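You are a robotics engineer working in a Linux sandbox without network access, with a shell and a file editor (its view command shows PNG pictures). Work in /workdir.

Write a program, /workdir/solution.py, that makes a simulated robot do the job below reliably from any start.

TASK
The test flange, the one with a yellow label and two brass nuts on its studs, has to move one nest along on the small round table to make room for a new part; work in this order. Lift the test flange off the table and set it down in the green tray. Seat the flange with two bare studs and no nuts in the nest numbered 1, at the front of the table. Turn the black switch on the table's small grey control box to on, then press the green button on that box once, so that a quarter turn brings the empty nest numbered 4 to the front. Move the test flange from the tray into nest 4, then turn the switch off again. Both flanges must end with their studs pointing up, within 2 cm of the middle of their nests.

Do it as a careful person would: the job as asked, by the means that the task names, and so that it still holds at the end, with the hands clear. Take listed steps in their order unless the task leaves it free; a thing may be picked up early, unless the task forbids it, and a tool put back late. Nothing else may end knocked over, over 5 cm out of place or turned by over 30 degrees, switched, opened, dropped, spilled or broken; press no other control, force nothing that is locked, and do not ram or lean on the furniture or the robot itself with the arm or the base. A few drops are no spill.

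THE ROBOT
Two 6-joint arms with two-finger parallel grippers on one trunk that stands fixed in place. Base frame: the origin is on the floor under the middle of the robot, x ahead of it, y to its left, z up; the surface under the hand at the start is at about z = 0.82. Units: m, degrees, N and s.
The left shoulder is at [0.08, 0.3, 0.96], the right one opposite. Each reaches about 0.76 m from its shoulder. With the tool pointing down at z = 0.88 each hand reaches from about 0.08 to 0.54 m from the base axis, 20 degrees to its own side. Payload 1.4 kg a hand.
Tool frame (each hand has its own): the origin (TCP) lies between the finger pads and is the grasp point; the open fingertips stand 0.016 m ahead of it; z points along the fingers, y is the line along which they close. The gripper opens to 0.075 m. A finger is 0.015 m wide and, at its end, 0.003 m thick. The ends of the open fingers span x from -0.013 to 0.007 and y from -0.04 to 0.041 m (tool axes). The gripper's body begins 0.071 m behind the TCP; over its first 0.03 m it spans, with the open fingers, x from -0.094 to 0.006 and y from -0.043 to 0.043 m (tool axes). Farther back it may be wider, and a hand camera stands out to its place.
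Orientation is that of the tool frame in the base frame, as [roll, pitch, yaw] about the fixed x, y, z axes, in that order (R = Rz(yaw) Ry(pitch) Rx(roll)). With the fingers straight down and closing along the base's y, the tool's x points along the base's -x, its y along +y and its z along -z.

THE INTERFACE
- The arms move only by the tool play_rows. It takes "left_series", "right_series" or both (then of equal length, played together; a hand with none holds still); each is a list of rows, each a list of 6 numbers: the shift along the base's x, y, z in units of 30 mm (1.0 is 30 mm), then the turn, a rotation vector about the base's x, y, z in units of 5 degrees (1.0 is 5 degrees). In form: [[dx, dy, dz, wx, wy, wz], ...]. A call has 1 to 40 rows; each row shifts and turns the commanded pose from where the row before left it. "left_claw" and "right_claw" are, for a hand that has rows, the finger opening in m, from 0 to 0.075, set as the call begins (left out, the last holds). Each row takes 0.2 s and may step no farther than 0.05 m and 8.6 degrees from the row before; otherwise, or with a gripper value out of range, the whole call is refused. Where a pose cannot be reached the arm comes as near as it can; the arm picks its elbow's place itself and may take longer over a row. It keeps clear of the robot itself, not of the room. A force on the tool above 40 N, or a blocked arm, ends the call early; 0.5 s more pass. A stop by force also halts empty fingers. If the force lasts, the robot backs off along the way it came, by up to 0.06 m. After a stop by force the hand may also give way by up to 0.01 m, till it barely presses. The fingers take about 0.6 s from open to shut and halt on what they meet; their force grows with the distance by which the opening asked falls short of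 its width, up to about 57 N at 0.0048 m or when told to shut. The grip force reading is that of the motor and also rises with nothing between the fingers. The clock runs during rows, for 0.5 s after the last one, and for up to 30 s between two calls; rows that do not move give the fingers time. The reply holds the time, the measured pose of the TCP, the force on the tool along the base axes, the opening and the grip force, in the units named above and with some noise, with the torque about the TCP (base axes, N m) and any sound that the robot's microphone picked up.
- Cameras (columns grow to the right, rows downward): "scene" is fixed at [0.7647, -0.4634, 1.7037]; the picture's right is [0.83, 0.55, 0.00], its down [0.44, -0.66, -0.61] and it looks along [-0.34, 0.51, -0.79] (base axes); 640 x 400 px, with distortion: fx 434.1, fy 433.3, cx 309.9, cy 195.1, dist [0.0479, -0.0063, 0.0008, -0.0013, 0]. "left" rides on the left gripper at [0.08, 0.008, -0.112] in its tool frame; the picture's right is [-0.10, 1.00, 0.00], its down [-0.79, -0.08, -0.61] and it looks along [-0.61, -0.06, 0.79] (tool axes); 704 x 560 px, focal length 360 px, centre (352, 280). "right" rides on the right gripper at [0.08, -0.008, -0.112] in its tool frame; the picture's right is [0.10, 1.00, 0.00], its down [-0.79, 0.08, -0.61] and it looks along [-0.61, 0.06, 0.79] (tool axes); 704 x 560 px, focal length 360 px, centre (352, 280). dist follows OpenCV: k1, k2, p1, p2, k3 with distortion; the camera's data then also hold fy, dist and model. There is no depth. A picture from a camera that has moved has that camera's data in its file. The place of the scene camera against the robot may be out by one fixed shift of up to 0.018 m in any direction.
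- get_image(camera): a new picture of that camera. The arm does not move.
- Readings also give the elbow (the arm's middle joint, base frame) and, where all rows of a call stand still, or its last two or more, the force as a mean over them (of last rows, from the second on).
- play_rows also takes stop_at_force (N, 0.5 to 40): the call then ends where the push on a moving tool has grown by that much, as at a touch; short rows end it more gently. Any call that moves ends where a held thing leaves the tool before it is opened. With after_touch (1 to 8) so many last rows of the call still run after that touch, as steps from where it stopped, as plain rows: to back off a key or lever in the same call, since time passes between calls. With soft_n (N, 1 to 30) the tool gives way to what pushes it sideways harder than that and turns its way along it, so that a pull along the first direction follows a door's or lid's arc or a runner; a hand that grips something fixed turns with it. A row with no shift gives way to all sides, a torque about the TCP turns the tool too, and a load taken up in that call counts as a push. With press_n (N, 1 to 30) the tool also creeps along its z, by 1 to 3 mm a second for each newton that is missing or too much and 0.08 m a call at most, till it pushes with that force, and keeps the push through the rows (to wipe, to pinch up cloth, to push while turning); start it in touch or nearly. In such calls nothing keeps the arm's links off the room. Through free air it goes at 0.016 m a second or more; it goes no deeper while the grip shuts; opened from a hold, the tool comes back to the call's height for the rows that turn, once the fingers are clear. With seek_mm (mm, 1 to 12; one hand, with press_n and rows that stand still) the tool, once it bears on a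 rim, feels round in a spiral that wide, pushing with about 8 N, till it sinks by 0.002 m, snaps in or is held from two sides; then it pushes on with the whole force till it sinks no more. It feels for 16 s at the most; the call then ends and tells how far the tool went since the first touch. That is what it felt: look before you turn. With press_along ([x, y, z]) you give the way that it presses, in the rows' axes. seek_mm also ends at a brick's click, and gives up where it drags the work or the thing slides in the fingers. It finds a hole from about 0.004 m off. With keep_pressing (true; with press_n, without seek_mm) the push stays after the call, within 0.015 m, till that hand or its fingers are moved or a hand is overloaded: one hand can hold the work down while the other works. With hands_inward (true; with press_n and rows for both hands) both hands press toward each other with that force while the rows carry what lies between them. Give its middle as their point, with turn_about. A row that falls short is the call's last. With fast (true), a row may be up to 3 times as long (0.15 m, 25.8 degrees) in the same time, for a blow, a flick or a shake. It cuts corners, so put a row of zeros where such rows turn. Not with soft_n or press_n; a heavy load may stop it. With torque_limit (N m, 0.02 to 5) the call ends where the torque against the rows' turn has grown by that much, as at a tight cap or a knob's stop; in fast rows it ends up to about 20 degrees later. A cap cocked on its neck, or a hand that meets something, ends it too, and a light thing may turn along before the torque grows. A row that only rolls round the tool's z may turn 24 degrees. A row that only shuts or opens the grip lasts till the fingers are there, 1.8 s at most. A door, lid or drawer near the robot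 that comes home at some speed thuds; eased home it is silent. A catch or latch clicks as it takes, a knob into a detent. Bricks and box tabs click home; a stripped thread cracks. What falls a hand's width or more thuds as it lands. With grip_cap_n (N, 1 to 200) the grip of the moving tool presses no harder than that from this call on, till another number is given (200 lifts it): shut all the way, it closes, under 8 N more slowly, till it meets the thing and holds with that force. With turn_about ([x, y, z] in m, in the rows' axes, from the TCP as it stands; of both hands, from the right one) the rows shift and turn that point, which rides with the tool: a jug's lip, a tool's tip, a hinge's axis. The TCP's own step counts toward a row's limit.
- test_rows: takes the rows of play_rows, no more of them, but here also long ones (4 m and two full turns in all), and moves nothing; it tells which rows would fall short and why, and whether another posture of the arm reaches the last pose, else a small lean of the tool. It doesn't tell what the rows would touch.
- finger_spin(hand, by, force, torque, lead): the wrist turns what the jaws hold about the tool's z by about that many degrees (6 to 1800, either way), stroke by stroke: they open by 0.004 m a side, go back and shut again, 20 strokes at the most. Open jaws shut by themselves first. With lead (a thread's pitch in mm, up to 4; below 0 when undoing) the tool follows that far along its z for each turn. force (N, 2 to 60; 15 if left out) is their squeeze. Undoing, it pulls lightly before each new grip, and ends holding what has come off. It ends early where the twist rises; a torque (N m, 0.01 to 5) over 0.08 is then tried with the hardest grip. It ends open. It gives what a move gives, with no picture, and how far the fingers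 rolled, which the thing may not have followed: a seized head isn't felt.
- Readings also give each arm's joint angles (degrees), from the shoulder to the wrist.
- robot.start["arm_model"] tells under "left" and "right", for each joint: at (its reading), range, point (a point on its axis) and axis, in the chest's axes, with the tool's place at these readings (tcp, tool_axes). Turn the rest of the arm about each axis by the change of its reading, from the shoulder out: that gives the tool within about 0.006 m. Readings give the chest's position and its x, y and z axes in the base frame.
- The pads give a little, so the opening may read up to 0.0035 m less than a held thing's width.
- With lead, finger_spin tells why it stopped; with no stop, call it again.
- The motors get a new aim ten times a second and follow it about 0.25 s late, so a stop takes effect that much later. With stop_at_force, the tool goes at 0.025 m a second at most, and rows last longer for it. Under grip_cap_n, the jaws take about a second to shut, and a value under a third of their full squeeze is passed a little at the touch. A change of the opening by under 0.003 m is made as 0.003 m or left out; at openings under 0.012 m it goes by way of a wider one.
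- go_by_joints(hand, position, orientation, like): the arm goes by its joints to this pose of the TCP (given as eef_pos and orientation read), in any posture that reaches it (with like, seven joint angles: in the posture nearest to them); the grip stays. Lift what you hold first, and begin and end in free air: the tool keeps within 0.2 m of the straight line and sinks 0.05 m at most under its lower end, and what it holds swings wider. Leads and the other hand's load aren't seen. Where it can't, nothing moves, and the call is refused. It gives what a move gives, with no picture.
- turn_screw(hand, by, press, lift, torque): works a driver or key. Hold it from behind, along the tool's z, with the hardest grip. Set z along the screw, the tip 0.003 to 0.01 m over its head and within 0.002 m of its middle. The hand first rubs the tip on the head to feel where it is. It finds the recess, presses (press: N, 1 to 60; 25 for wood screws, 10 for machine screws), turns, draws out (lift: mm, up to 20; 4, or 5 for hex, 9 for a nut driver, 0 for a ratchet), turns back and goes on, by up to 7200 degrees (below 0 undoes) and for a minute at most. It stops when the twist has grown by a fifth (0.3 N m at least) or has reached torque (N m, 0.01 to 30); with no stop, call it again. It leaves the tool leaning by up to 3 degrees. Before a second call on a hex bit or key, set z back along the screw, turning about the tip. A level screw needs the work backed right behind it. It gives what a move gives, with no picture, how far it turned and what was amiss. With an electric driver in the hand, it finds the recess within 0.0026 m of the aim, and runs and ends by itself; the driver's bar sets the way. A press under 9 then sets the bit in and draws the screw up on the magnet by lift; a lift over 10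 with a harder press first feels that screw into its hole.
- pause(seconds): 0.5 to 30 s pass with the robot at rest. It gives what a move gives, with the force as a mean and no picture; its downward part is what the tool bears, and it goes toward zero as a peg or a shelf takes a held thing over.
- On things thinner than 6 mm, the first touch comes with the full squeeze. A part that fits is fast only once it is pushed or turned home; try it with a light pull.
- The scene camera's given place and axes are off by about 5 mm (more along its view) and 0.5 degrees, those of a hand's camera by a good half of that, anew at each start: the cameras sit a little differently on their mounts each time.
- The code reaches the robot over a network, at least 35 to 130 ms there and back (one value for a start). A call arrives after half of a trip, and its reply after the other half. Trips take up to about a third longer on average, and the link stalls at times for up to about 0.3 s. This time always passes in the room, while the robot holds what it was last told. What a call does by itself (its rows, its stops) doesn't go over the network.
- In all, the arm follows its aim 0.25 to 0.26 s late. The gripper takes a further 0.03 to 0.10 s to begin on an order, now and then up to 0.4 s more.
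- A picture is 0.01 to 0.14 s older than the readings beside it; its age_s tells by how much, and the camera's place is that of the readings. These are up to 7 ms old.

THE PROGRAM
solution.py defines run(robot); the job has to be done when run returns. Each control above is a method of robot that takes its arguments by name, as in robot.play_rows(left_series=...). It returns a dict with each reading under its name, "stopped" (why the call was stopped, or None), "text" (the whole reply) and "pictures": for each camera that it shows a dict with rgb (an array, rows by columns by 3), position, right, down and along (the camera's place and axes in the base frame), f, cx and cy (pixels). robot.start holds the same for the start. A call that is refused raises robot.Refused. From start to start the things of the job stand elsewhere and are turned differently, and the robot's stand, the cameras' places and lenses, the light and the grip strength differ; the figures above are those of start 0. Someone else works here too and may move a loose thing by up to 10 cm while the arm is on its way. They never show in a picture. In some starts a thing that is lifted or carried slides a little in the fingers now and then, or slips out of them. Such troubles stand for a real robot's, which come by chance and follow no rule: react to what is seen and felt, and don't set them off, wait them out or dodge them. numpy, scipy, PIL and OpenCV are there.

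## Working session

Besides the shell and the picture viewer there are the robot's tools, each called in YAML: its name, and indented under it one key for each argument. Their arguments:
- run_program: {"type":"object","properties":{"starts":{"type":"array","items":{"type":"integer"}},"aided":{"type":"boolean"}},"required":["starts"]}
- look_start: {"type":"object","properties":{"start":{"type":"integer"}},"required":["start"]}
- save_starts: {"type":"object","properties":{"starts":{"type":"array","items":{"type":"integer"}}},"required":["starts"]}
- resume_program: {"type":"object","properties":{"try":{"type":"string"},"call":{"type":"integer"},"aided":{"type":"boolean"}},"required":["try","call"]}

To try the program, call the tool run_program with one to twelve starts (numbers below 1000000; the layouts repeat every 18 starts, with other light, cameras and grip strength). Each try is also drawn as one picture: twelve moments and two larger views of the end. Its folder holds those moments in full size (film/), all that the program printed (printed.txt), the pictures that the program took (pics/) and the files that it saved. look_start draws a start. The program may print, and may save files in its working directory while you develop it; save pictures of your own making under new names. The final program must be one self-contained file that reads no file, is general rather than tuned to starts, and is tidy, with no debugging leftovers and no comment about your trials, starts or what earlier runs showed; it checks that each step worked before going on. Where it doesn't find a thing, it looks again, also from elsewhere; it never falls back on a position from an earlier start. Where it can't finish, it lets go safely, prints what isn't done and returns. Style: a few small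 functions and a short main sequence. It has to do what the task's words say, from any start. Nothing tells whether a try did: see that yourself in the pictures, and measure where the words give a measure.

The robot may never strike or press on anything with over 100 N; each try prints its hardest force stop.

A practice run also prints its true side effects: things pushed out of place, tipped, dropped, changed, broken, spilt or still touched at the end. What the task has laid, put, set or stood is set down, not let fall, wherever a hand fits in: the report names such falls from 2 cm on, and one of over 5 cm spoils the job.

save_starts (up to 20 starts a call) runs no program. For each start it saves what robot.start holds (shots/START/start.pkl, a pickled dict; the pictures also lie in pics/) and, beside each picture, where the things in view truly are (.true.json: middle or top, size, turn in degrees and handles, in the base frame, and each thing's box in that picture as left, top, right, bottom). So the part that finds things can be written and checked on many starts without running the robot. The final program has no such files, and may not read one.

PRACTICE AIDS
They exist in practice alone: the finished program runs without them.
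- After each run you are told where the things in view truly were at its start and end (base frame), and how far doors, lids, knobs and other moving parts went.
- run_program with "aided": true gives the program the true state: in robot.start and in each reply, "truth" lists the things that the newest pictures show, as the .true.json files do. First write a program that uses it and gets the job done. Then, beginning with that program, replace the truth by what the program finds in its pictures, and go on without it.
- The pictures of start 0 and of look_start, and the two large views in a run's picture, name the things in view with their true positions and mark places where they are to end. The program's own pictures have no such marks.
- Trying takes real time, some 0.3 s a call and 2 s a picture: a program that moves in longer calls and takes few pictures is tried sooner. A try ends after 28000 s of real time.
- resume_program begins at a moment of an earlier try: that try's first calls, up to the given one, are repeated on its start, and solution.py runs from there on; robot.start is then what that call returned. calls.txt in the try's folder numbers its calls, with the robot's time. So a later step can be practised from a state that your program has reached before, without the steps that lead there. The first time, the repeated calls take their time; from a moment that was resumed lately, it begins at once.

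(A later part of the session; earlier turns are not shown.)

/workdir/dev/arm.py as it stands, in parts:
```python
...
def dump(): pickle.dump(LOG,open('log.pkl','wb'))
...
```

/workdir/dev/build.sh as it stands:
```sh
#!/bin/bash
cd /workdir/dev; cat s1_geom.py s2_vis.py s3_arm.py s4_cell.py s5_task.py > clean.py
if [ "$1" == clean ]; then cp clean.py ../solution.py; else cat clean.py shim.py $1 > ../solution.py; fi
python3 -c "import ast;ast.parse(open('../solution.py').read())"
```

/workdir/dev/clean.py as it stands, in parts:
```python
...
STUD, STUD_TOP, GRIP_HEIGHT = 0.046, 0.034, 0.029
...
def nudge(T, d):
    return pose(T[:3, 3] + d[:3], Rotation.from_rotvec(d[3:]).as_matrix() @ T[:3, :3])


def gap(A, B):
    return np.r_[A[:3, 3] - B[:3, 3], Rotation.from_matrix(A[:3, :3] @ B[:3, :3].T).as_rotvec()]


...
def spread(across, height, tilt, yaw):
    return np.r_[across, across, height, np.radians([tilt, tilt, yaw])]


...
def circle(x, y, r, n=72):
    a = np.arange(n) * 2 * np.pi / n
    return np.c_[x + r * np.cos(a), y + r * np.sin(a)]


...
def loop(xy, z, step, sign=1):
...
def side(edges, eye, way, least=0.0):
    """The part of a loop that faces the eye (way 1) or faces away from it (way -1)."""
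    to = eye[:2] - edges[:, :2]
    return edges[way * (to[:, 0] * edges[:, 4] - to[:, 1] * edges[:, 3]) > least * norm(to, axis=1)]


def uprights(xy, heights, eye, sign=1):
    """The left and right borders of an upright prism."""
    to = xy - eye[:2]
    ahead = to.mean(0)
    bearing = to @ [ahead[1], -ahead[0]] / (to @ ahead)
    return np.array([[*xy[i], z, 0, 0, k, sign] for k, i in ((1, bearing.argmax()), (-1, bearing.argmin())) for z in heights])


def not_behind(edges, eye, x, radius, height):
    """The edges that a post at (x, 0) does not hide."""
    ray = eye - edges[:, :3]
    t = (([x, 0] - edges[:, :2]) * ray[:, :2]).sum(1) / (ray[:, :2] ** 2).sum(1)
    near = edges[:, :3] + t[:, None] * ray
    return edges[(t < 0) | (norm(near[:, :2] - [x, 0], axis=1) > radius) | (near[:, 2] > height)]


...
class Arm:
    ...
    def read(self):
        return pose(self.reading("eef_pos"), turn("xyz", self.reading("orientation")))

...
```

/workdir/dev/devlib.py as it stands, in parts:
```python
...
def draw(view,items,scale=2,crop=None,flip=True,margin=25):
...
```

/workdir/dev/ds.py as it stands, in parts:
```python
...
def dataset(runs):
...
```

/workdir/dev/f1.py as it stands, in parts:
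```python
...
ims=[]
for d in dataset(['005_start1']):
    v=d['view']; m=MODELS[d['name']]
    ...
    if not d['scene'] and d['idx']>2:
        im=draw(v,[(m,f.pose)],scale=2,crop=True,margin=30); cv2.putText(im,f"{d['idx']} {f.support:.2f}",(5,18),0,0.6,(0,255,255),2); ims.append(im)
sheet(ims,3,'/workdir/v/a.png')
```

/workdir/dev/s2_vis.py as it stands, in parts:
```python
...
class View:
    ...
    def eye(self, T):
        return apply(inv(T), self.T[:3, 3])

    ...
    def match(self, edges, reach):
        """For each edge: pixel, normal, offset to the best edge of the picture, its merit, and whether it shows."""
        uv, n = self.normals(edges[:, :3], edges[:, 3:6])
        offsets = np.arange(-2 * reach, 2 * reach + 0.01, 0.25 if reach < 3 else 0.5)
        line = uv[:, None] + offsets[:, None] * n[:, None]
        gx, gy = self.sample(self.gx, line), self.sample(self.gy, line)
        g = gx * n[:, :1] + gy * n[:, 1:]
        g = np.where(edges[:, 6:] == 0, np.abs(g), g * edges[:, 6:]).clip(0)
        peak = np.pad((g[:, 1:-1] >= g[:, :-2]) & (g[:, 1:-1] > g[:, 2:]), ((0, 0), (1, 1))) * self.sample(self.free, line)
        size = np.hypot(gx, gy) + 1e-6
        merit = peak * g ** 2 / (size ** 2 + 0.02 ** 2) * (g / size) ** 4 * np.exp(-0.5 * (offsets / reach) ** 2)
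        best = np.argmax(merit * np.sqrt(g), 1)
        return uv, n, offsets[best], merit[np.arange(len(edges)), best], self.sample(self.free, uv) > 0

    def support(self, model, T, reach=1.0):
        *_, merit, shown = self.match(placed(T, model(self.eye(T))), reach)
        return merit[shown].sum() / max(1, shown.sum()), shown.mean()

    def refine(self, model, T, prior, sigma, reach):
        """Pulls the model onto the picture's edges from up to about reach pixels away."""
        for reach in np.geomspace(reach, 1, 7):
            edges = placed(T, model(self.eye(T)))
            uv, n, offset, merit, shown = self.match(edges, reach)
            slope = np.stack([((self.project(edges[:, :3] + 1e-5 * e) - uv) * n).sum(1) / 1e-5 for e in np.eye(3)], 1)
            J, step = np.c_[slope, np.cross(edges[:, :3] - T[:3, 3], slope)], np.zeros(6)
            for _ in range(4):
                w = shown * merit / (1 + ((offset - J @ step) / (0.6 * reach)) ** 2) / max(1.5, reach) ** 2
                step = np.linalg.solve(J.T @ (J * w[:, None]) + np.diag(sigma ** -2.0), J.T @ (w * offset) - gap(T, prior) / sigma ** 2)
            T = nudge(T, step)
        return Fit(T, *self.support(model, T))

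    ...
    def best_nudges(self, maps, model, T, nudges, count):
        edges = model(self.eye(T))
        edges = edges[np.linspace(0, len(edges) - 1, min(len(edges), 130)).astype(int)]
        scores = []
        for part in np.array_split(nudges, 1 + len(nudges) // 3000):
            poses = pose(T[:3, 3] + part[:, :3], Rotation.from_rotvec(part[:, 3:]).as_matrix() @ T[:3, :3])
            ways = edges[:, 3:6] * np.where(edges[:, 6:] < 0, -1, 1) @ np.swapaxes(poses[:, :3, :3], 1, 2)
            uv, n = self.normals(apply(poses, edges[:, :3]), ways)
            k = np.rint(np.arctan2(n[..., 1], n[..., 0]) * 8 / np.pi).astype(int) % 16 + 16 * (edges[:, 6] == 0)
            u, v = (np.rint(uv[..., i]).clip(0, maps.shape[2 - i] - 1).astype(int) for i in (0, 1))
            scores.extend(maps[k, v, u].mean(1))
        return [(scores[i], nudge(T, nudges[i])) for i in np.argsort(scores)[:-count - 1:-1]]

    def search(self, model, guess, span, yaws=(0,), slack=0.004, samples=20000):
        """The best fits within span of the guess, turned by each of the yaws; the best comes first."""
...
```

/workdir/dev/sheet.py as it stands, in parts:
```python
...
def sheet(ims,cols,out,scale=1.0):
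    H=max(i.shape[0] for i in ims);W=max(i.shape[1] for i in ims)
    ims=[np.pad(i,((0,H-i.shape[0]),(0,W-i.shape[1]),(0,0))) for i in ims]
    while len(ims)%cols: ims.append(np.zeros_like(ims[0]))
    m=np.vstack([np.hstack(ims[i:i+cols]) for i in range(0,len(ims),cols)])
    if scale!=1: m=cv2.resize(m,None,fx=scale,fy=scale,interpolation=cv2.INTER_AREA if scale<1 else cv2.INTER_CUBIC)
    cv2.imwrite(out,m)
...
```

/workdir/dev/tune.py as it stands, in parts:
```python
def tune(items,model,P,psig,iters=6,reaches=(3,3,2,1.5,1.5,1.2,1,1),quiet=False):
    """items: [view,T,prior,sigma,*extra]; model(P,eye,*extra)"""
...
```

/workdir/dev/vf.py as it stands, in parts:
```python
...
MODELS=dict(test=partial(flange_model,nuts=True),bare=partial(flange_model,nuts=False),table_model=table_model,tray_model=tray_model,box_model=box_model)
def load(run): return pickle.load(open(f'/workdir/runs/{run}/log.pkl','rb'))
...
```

View /workdir/v/a.png

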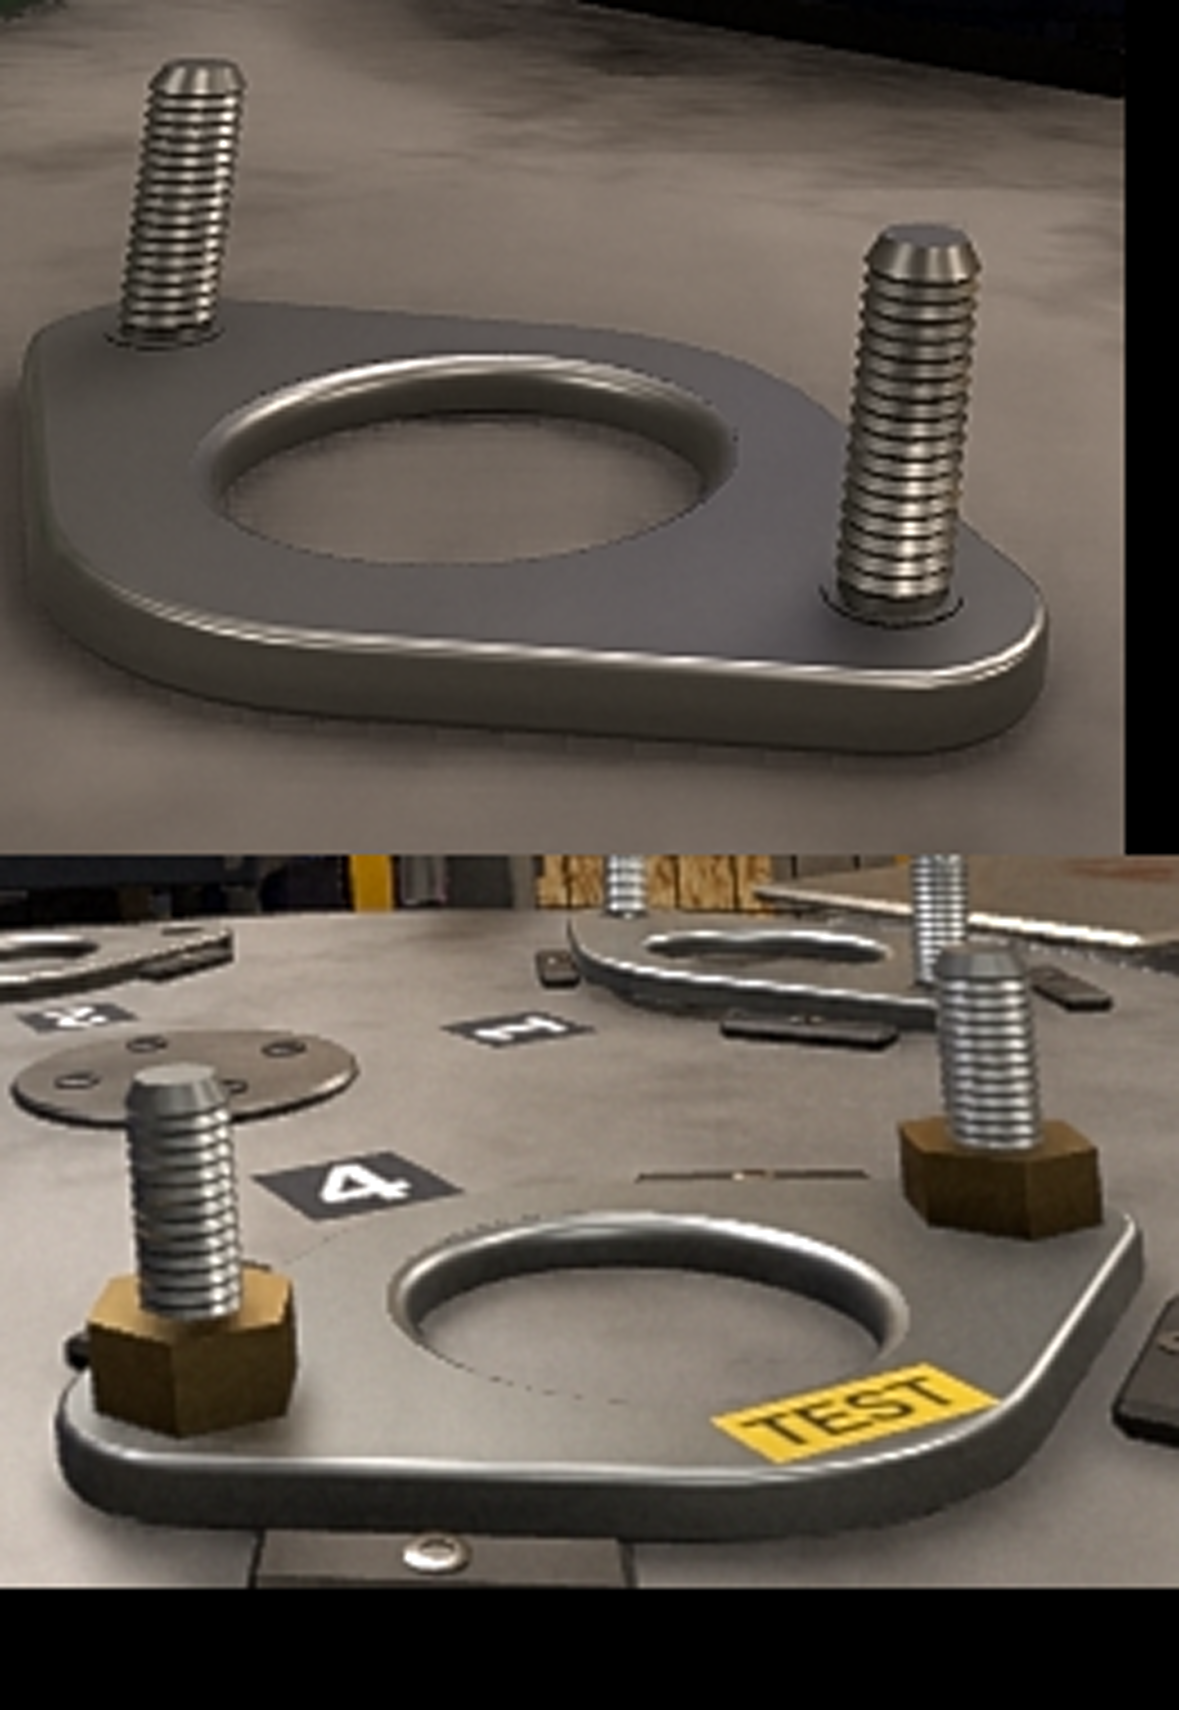

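```bash
cd /workdir/dev && cat > fm.py <<'EOF'
def plate_outline(less,r0=0.0355,r1=0.013):
    a=np.arccos((r0-r1)/STUD); t=np.linspace(-a,a,13); u=np.linspace(a,np.pi-a,13)
    half=np.vstack([np.c_[STUD+(r1-less)*np.cos(t),(r1-less)*np.sin(t)],np.c_[(r0-less)*np.cos(u),(r0-less)*np.sin(u)]])
    return np.vstack([half,-half])
def loopn(xy,z,n,sign=1):
    L=norm(np.diff(np.vstack([xy,xy[:1]]),axis=0),axis=1).sum(); return loop(xy,z,L/n,sign)
PN='far_less far_z bot_less bot_z top_less top_z hn_r hn_z hb_r hb_z ht_r ht_z stud_r cap_r cap_z nut_r nut_z0 nut_z1 r0 r1'.split()
P0=np.array([0.5,5.8,0,0.2,0.2,4.8,24.5,5.8,24,0.2,24.2,4.8,4.8,4.0,34,9.8,6,14,35.5,13])/1000
def fmodel(P,eye,nuts,texture=True):
    p=dict(zip(PN,P)); near=norm(eye)<0.22
    O=lambda less: plate_outline(less,p['r0'],p['r1'])
    wall=side(loopn(circle(0,0,p['hb_r']),p['hb_z'],30,-1),eye,-1,0.5)
    ray=eye-wall[:,:3]; top=wall[:,:3]+ray*(0.006/max(eye[2],0.007))
    wall=wall[norm(top[:,:2],axis=1)<0.024]
    plate=[side(loopn(O(p['far_less']),p['far_z'],60,0),eye,-1), side(loopn(O(p['bot_less']),p['bot_z'],60,0 if near else 1),eye,1),
           side(loopn(circle(0,0,p['hn_r']),p['hn_z'],30,0),eye,1), wall]
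    if near: plate+=[side(loopn(O(p['top_less']),p['top_z'],60,-1),eye,1,0.2), side(loopn(circle(0,0,p['ht_r']),p['ht_z'],30,1),eye,-1,0.3)]
    plate=np.vstack(plate); parts=[]
    for x in (STUD,-STUD):
        plate=not_behind(plate,eye,x,0.006,STUD_TOP); foot=0.017 if nuts else 0.010
        parts+=[uprights(circle(x,0,p['stud_r']),np.arange(foot,0.0315,0.002),eye,0), side(loopn(circle(x,0,p['cap_r']),p['cap_z'],12,0),eye,-1,0.3)]
        if near and texture:
            parts+=[side(loopn(circle(x,0,0.005),z,8,2),eye,1,0.7) for z in np.arange(foot,0.031,0.0019)]
        if nuts:
            plate=not_behind(plate,eye,x,0.011,0.016); nut=circle(x,0,p['nut_r'],6)
            parts+=[side(loopn(nut,p['nut_z0'],18),eye,1,0.2)]
            if near: parts+=[uprights(nut,(0.008,0.010,0.012),eye), side(loopn(nut,p['nut_z1'],18,-1),eye,1,0.2)]
    return np.vstack([plate]+parts)
EOF
cat > f2.py <<'EOF'
exec(open('ds.py').read()); exec(open('fm.py').read()); exec(open('tune.py').read())
D=[d for d in dataset(['005_start1']) if not d['scene'] and d['idx']>2]
items=[]
for d in D:
    v=d['view']; f=v.search(MODELS[d['name']],d['true'],spread(0.002,0.002,max(1,d['tilt']),1),slack=0.001,samples=5000)[0]
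    items.append([v,f.pose,d['true'],spread(0.003,0.002,max(.7,d['tilt']),1),d['name']=='test',False])
P=tune(items,fmodel,P0,np.r_[[0.0005]*18,0.0002,0.0002],iters=8,reaches=(2,2,1.5,1.5,1.2,1,1,1))
print(dict(zip(PN,(P*1000).round(1).tolist())))
ims=[]
for d,I in zip(D,items):
    m=lambda e:fmodel(P,e,I[4]); T=I[1]
    print(d['idx'],d['tilt'],(gap(T,d['true'])[:3]*1000).round(1),np.degrees(gap(T,d['true'])[3:]).round(1),round(d['view'].support(m,T)[0],2))
    im=draw(d['view'],[(m,T)],scale=2,crop=True,margin=30); cv2.putText(im,f"{d['idx']}",(5,18),0,0.6,(0,255,255),2); ims.append(im)
sheet(ims,3,'/workdir/v/a.png')
pickle.dump((P,{d['idx']:I[1] for d,I in zip(D,items)}),open('/tmp/f2.pkl','wb'))
EOF
sed -i 's/g = np.where(edges\[:, 6:\] == 0, np.abs(g), g \* edges\[:, 6:\]).clip(0)/g = np.where(edges[:, 6:] % 2 == 0, np.abs(g), g * edges[:, 6:]).clip(0)/; s/+ 16 \* (edges\[:, 6\] == 0)/+ 16 * (edges[:, 6] % 2 == 0)/; s/w = shown \* merit \//w = shown * (edges[:, 6] < 2) * merit \//' s2_vis.py && ./build.sh && python3 f2.py
```

```text
[0.4, 5.9, 0.1, 0.3, 0.4, 4.9, 24.3, 6.0, 23.7, -0.1, 24.1, 4.6, 4.7, 3.8, 34.3, 9.7, 6.2, 14.0, 35.6, 12.8] [0.46 0.61]
[0.4, 5.8, 0.2, 0.3, 0.4, 5.0, 24.3, 6.1, 23.6, -0.2, 23.9, 4.4, 4.7, 3.6, 34.5, 9.7, 6.2, 14.0, 35.7, 12.8] [0.52 0.66]
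[0.3, 5.8, 0.1, 0.4, 0.4, 5.0, 24.3, 6.1, 23.7, -0.2, 23.8, 4.3, 4.7, 3.6, 34.5, 9.7, 6.2, 14.0, 35.7, 12.8] [0.53 0.67]
[0.3, 5.8, 0.2, 0.4, 0.4, 5.0, 24.3, 6.1, 23.7, -0.2, 23.7, 4.2, 4.7, 3.6, 34.5, 9.7, 6.2, 14.0, 35.7, 12.8] [0.54 0.67]
[0.3, 5.8, 0.1, 0.4, 0.4, 5.0, 24.3, 6.1, 23.7, -0.2, 23.7, 4.2, 4.7, 3.7, 34.5, 9.7, 6.2, 14.0, 35.7, 12.8] [0.54 0.67]
[0.3, 5.8, 0.1, 0.4, 0.4, 5.0, 24.3, 6.1, 23.7, -0.2, 23.7, 4.2, 4.7, 3.7, 34.5, 9.7, 6.2, 13.9, 35.7, 12.8] [0.55 0.67]
[0.3, 5.8, 0.1, 0.4, 0.4, 5.0, 24.4, 6.1, 23.7, -0.2, 23.7, 4.2, 4.7, 3.7, 34.5, 9.7, 6.2, 13.9, 35.7, 12.8] [0.55 0.67]
[0.2, 5.8, 0.1, 0.4, 0.4, 5.1, 24.4, 6.1, 23.7, -0.2, 23.7, 4.2, 4.7, 3.7, 34.5, 9.7, 6.2, 13.9, 35.7, 12.8] [0.55 0.67]
{'far_less': 0.2, 'far_z': 5.8, 'bot_less': 0.1, 'bot_z': 0.4, 'top_less': 0.4, 'top_z': 5.1, 'hn_r': 24.4, 'hn_z': 6.1, 'hb_r': 23.7, 'hb_z': -0.2, 'ht_r': 23.7, 'ht_z': 4.2, 'stud_r': 4.7, 'cap_r': 3.7, 'cap_z': 34.5, 'nut_r': 9.7, 'nut_z0': 6.2, 'nut_z1': 13.9, 'r0': 35.7, 'r1': 12.8}
6 0 [-0.7 -0.3 -0.2] [-0.1  0.  -0.1] 0.67
17 1 [-0.8 -0.4 -0. ] [0.6 0.2 0.1] 0.62
23 0 [-1.9 -0.6  1.3] [-1.  -0.1 -0.1] 0.54
29 0 [-1.1  2.5  2.4] [0.2 0.3 0. ] 0.71
40 5 [-0.8  0.   0.5] [-2.4  4.3  0.1] 0.64
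47 4 [-1.8  0.2  0.2] [-0.   4.4  0.1] 0.6
49 4 [-1.6  0.2 -0.1] [-0.1  4.8  0.1] 0.68
57 5 [-2.2 -1.   0.6] [-2.   4.1  0.1] 0.63
64 3 [-0.   0.8  0.2] [ 1.2 -2.4 -0.1] 0.67
66 3 [-0.4  0.7 -1.9] [-0.3  1.4  0. ] 0.52
77 1 [-0.3 -0.8  1.1] [-0.9 -0.6  0.4] 0.67
84 3 [ 0.9 -0.7  0. ] [-1.6 -2.   0.1] 0.63
117 0 [-0.1 -1.2  1. ] [-0.5 -0.   0. ] 0.68
128 1 [0.6 0.1 2.5] [ 0.1  0.4 -0.1] 0.67
136 0 [-1.3 -1.5 -0.4] [-0.2 -0.1  0.7] 0.68
```

View /workdir/v/a.png

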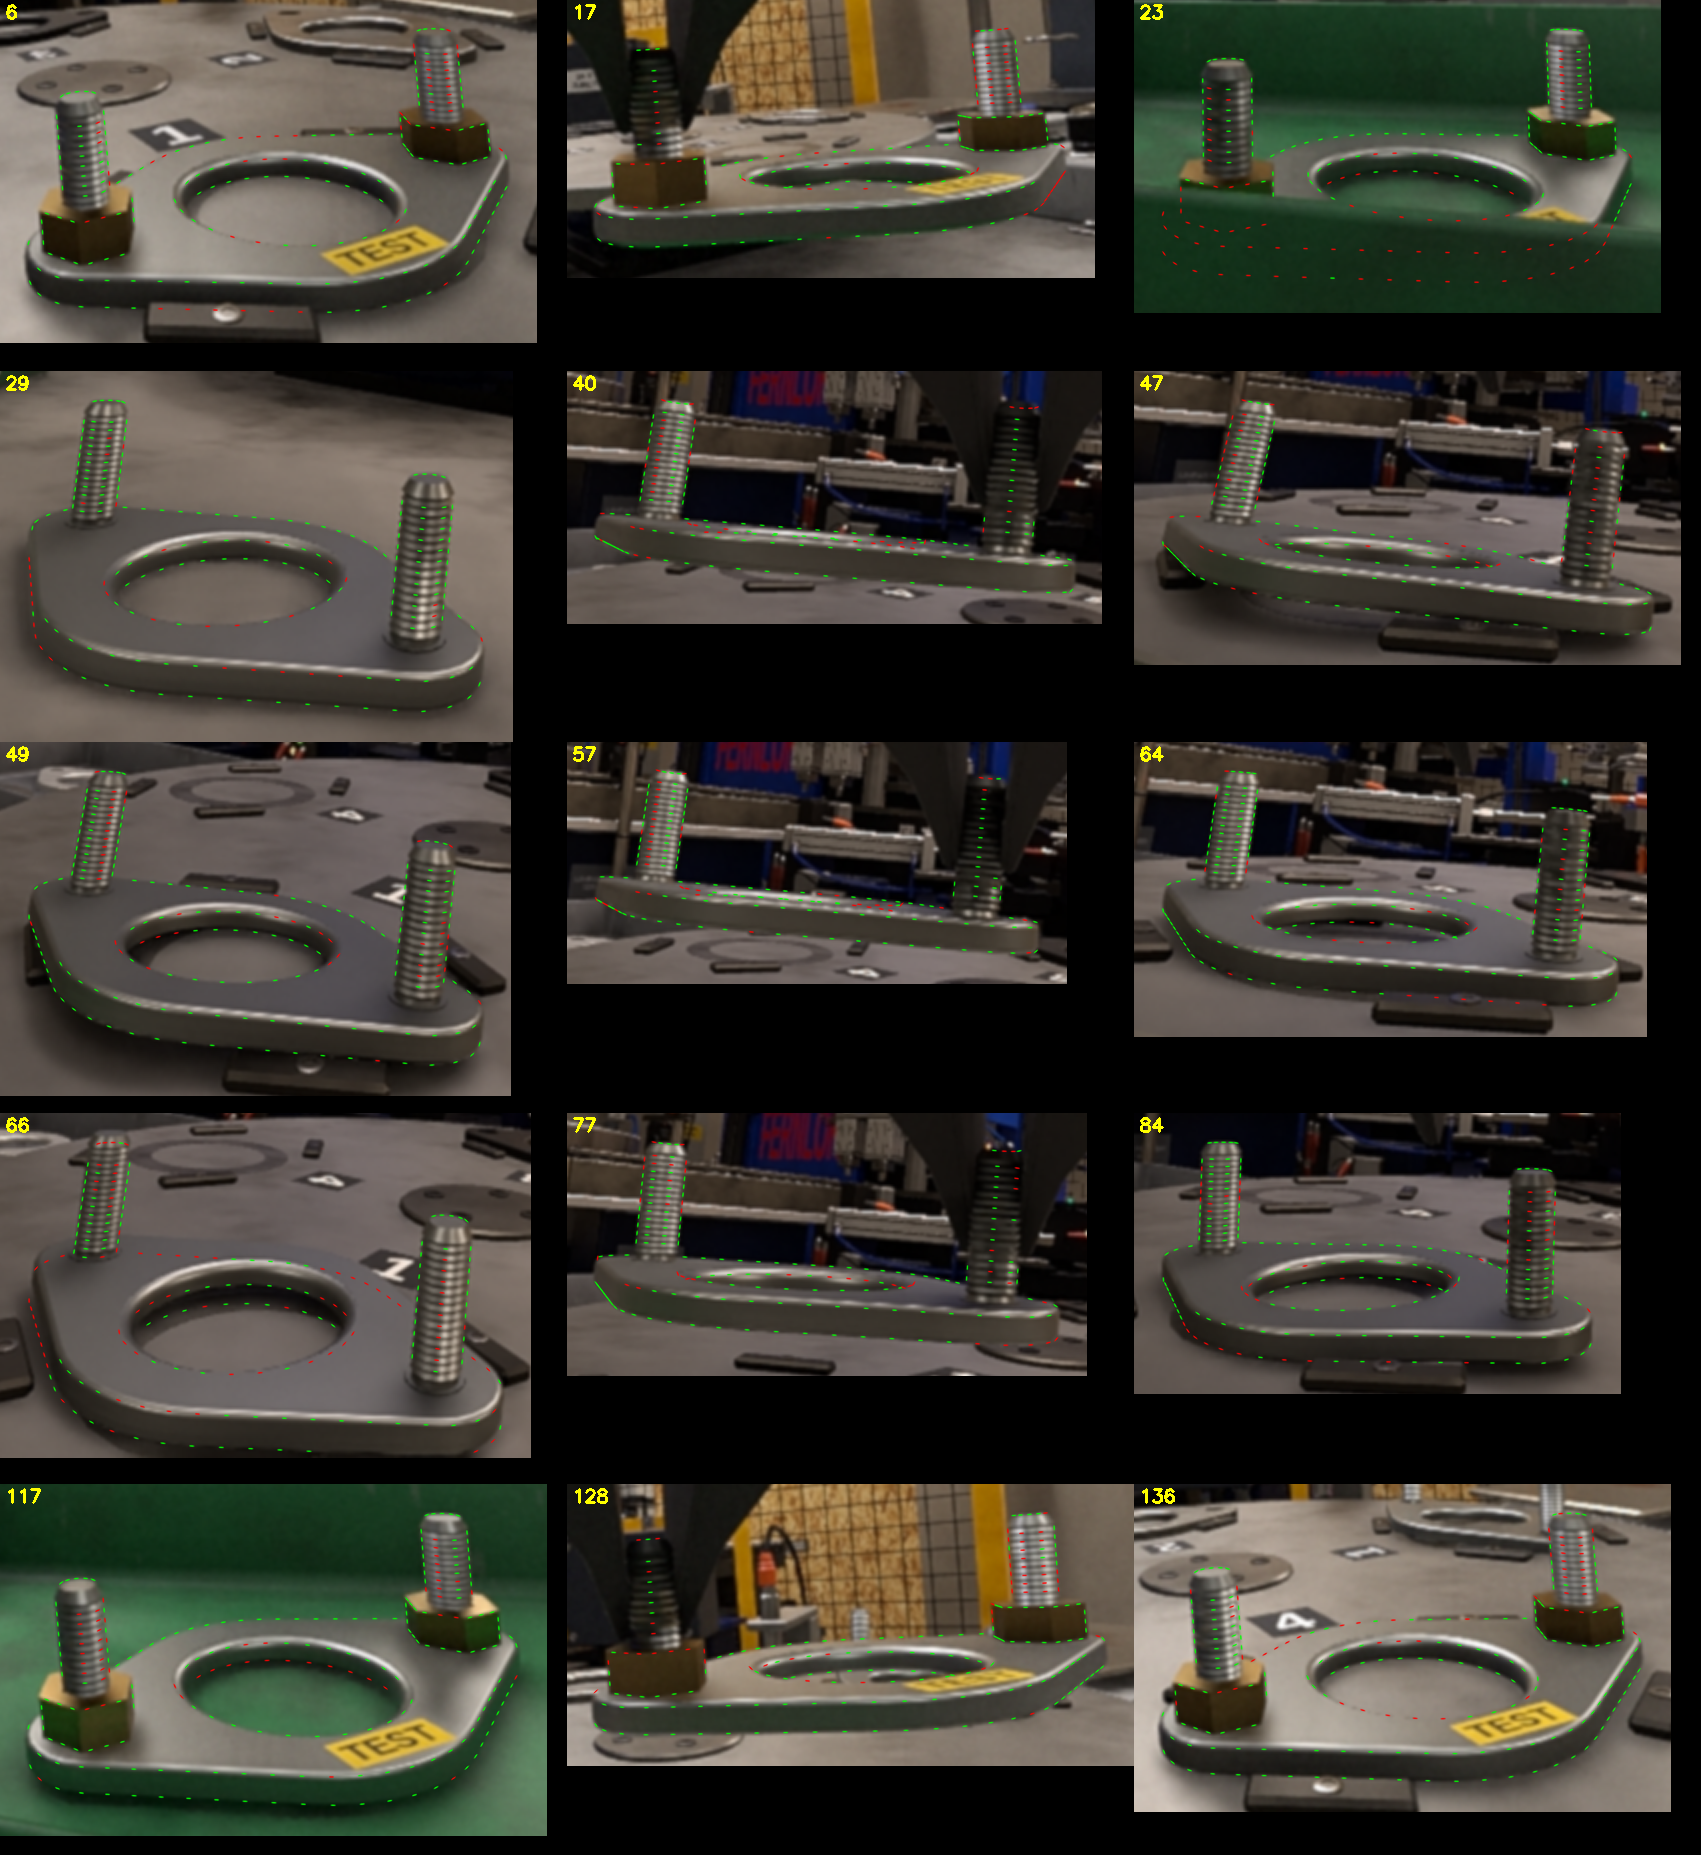

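```bash
cd /workdir/dev && cat > f3.py <<'EOF'
exec(open('ds.py').read()); exec(open('fm.py').read())
P,REF=pickle.load(open('/tmp/f2.pkl','rb'))
D=[d for d in dataset(['005_start1']) if not d['scene'] and d['idx']>2]
for tex,slack,n in ((True,0.003,20000),(False,0.003,20000),(False,0.002,20000)):
  print('texture',tex,slack,n); rng=np.random.default_rng(1); tot=0; t0=time.time()
  for d in D:
    v=d['view']; m=lambda e:fmodel(P,e,d['name']=='test',tex); ref=REF[d['idx']]; good=[];bad=[0];ok=0
    for k in range(4):
        span=spread(0.015,0.008,6,8); g=nudge(ref,rng.uniform(-.8,.8,6)*span)
        fits=v.search(m,g,span,slack=slack,samples=n)
        right=[norm(gap(f.pose,ref)*[1,1,1,.05,.05,.05])<0.0035 for f in fits]
        ok+=right[0]; good+=[f.support for f,r in zip(fits,right) if r]; bad+=[f.support for f,r in zip(fits,right) if not r]
    tot+=ok; print(f"{d['idx']}:{ok} {max(good+[0]):.2f}/{max(bad):.2f}",end='  ')
  print('\n',tot,'of',4*len(D),round((time.time()-t0)/4/len(D),2),'s')
EOF
python3 f3.py
```

```text
texture True 0.003 20000
6:4 0.67/0.00  17:3 0.62/0.54  23:0 0.00/0.42  29:4 0.72/0.00  40:0 0.00/0.57  47:0 0.00/0.58  49:4 0.68/0.00  57:0 0.00/0.56  64:4 0.67/0.48  66:4 0.54/0.00  77:0 0.00/0.61  84:4 0.63/0.44  117:4 0.69/0.00  128:4 0.67/0.54  136:4 0.69/0.00  
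 39 of 60 0.73 s
texture False 0.003 20000
6:4 0.72/0.00  17:4 0.68/0.55  23:0 0.00/0.41  29:4 0.73/0.00  40:0 0.00/0.58  47:1 0.62/0.56  49:4 0.74/0.00  57:0 0.00/0.67  64:4 0.68/0.00  66:3 0.57/0.62  77:0 0.00/0.61  84:4 0.66/0.41  117:4 0.75/0.00  128:4 0.71/0.56  136:4 0.74/0.00  
 40 of 60 0.61 s
texture False 0.002 20000
6:4 0.72/0.00  17:4 0.68/0.55  23:0 0.00/0.42  29:4 0.74/0.00  40:0 0.00/0.58  47:4 0.63/0.55  49:4 0.74/0.00  57:0 0.00/0.59  64:4 0.68/0.00  66:4 0.57/0.00  77:2 0.70/0.64  84:4 0.66/0.49  117:4 0.75/0.00  128:4 0.72/0.57  136:4 0.74/0.00  
 46 of 60 0.65 s
```

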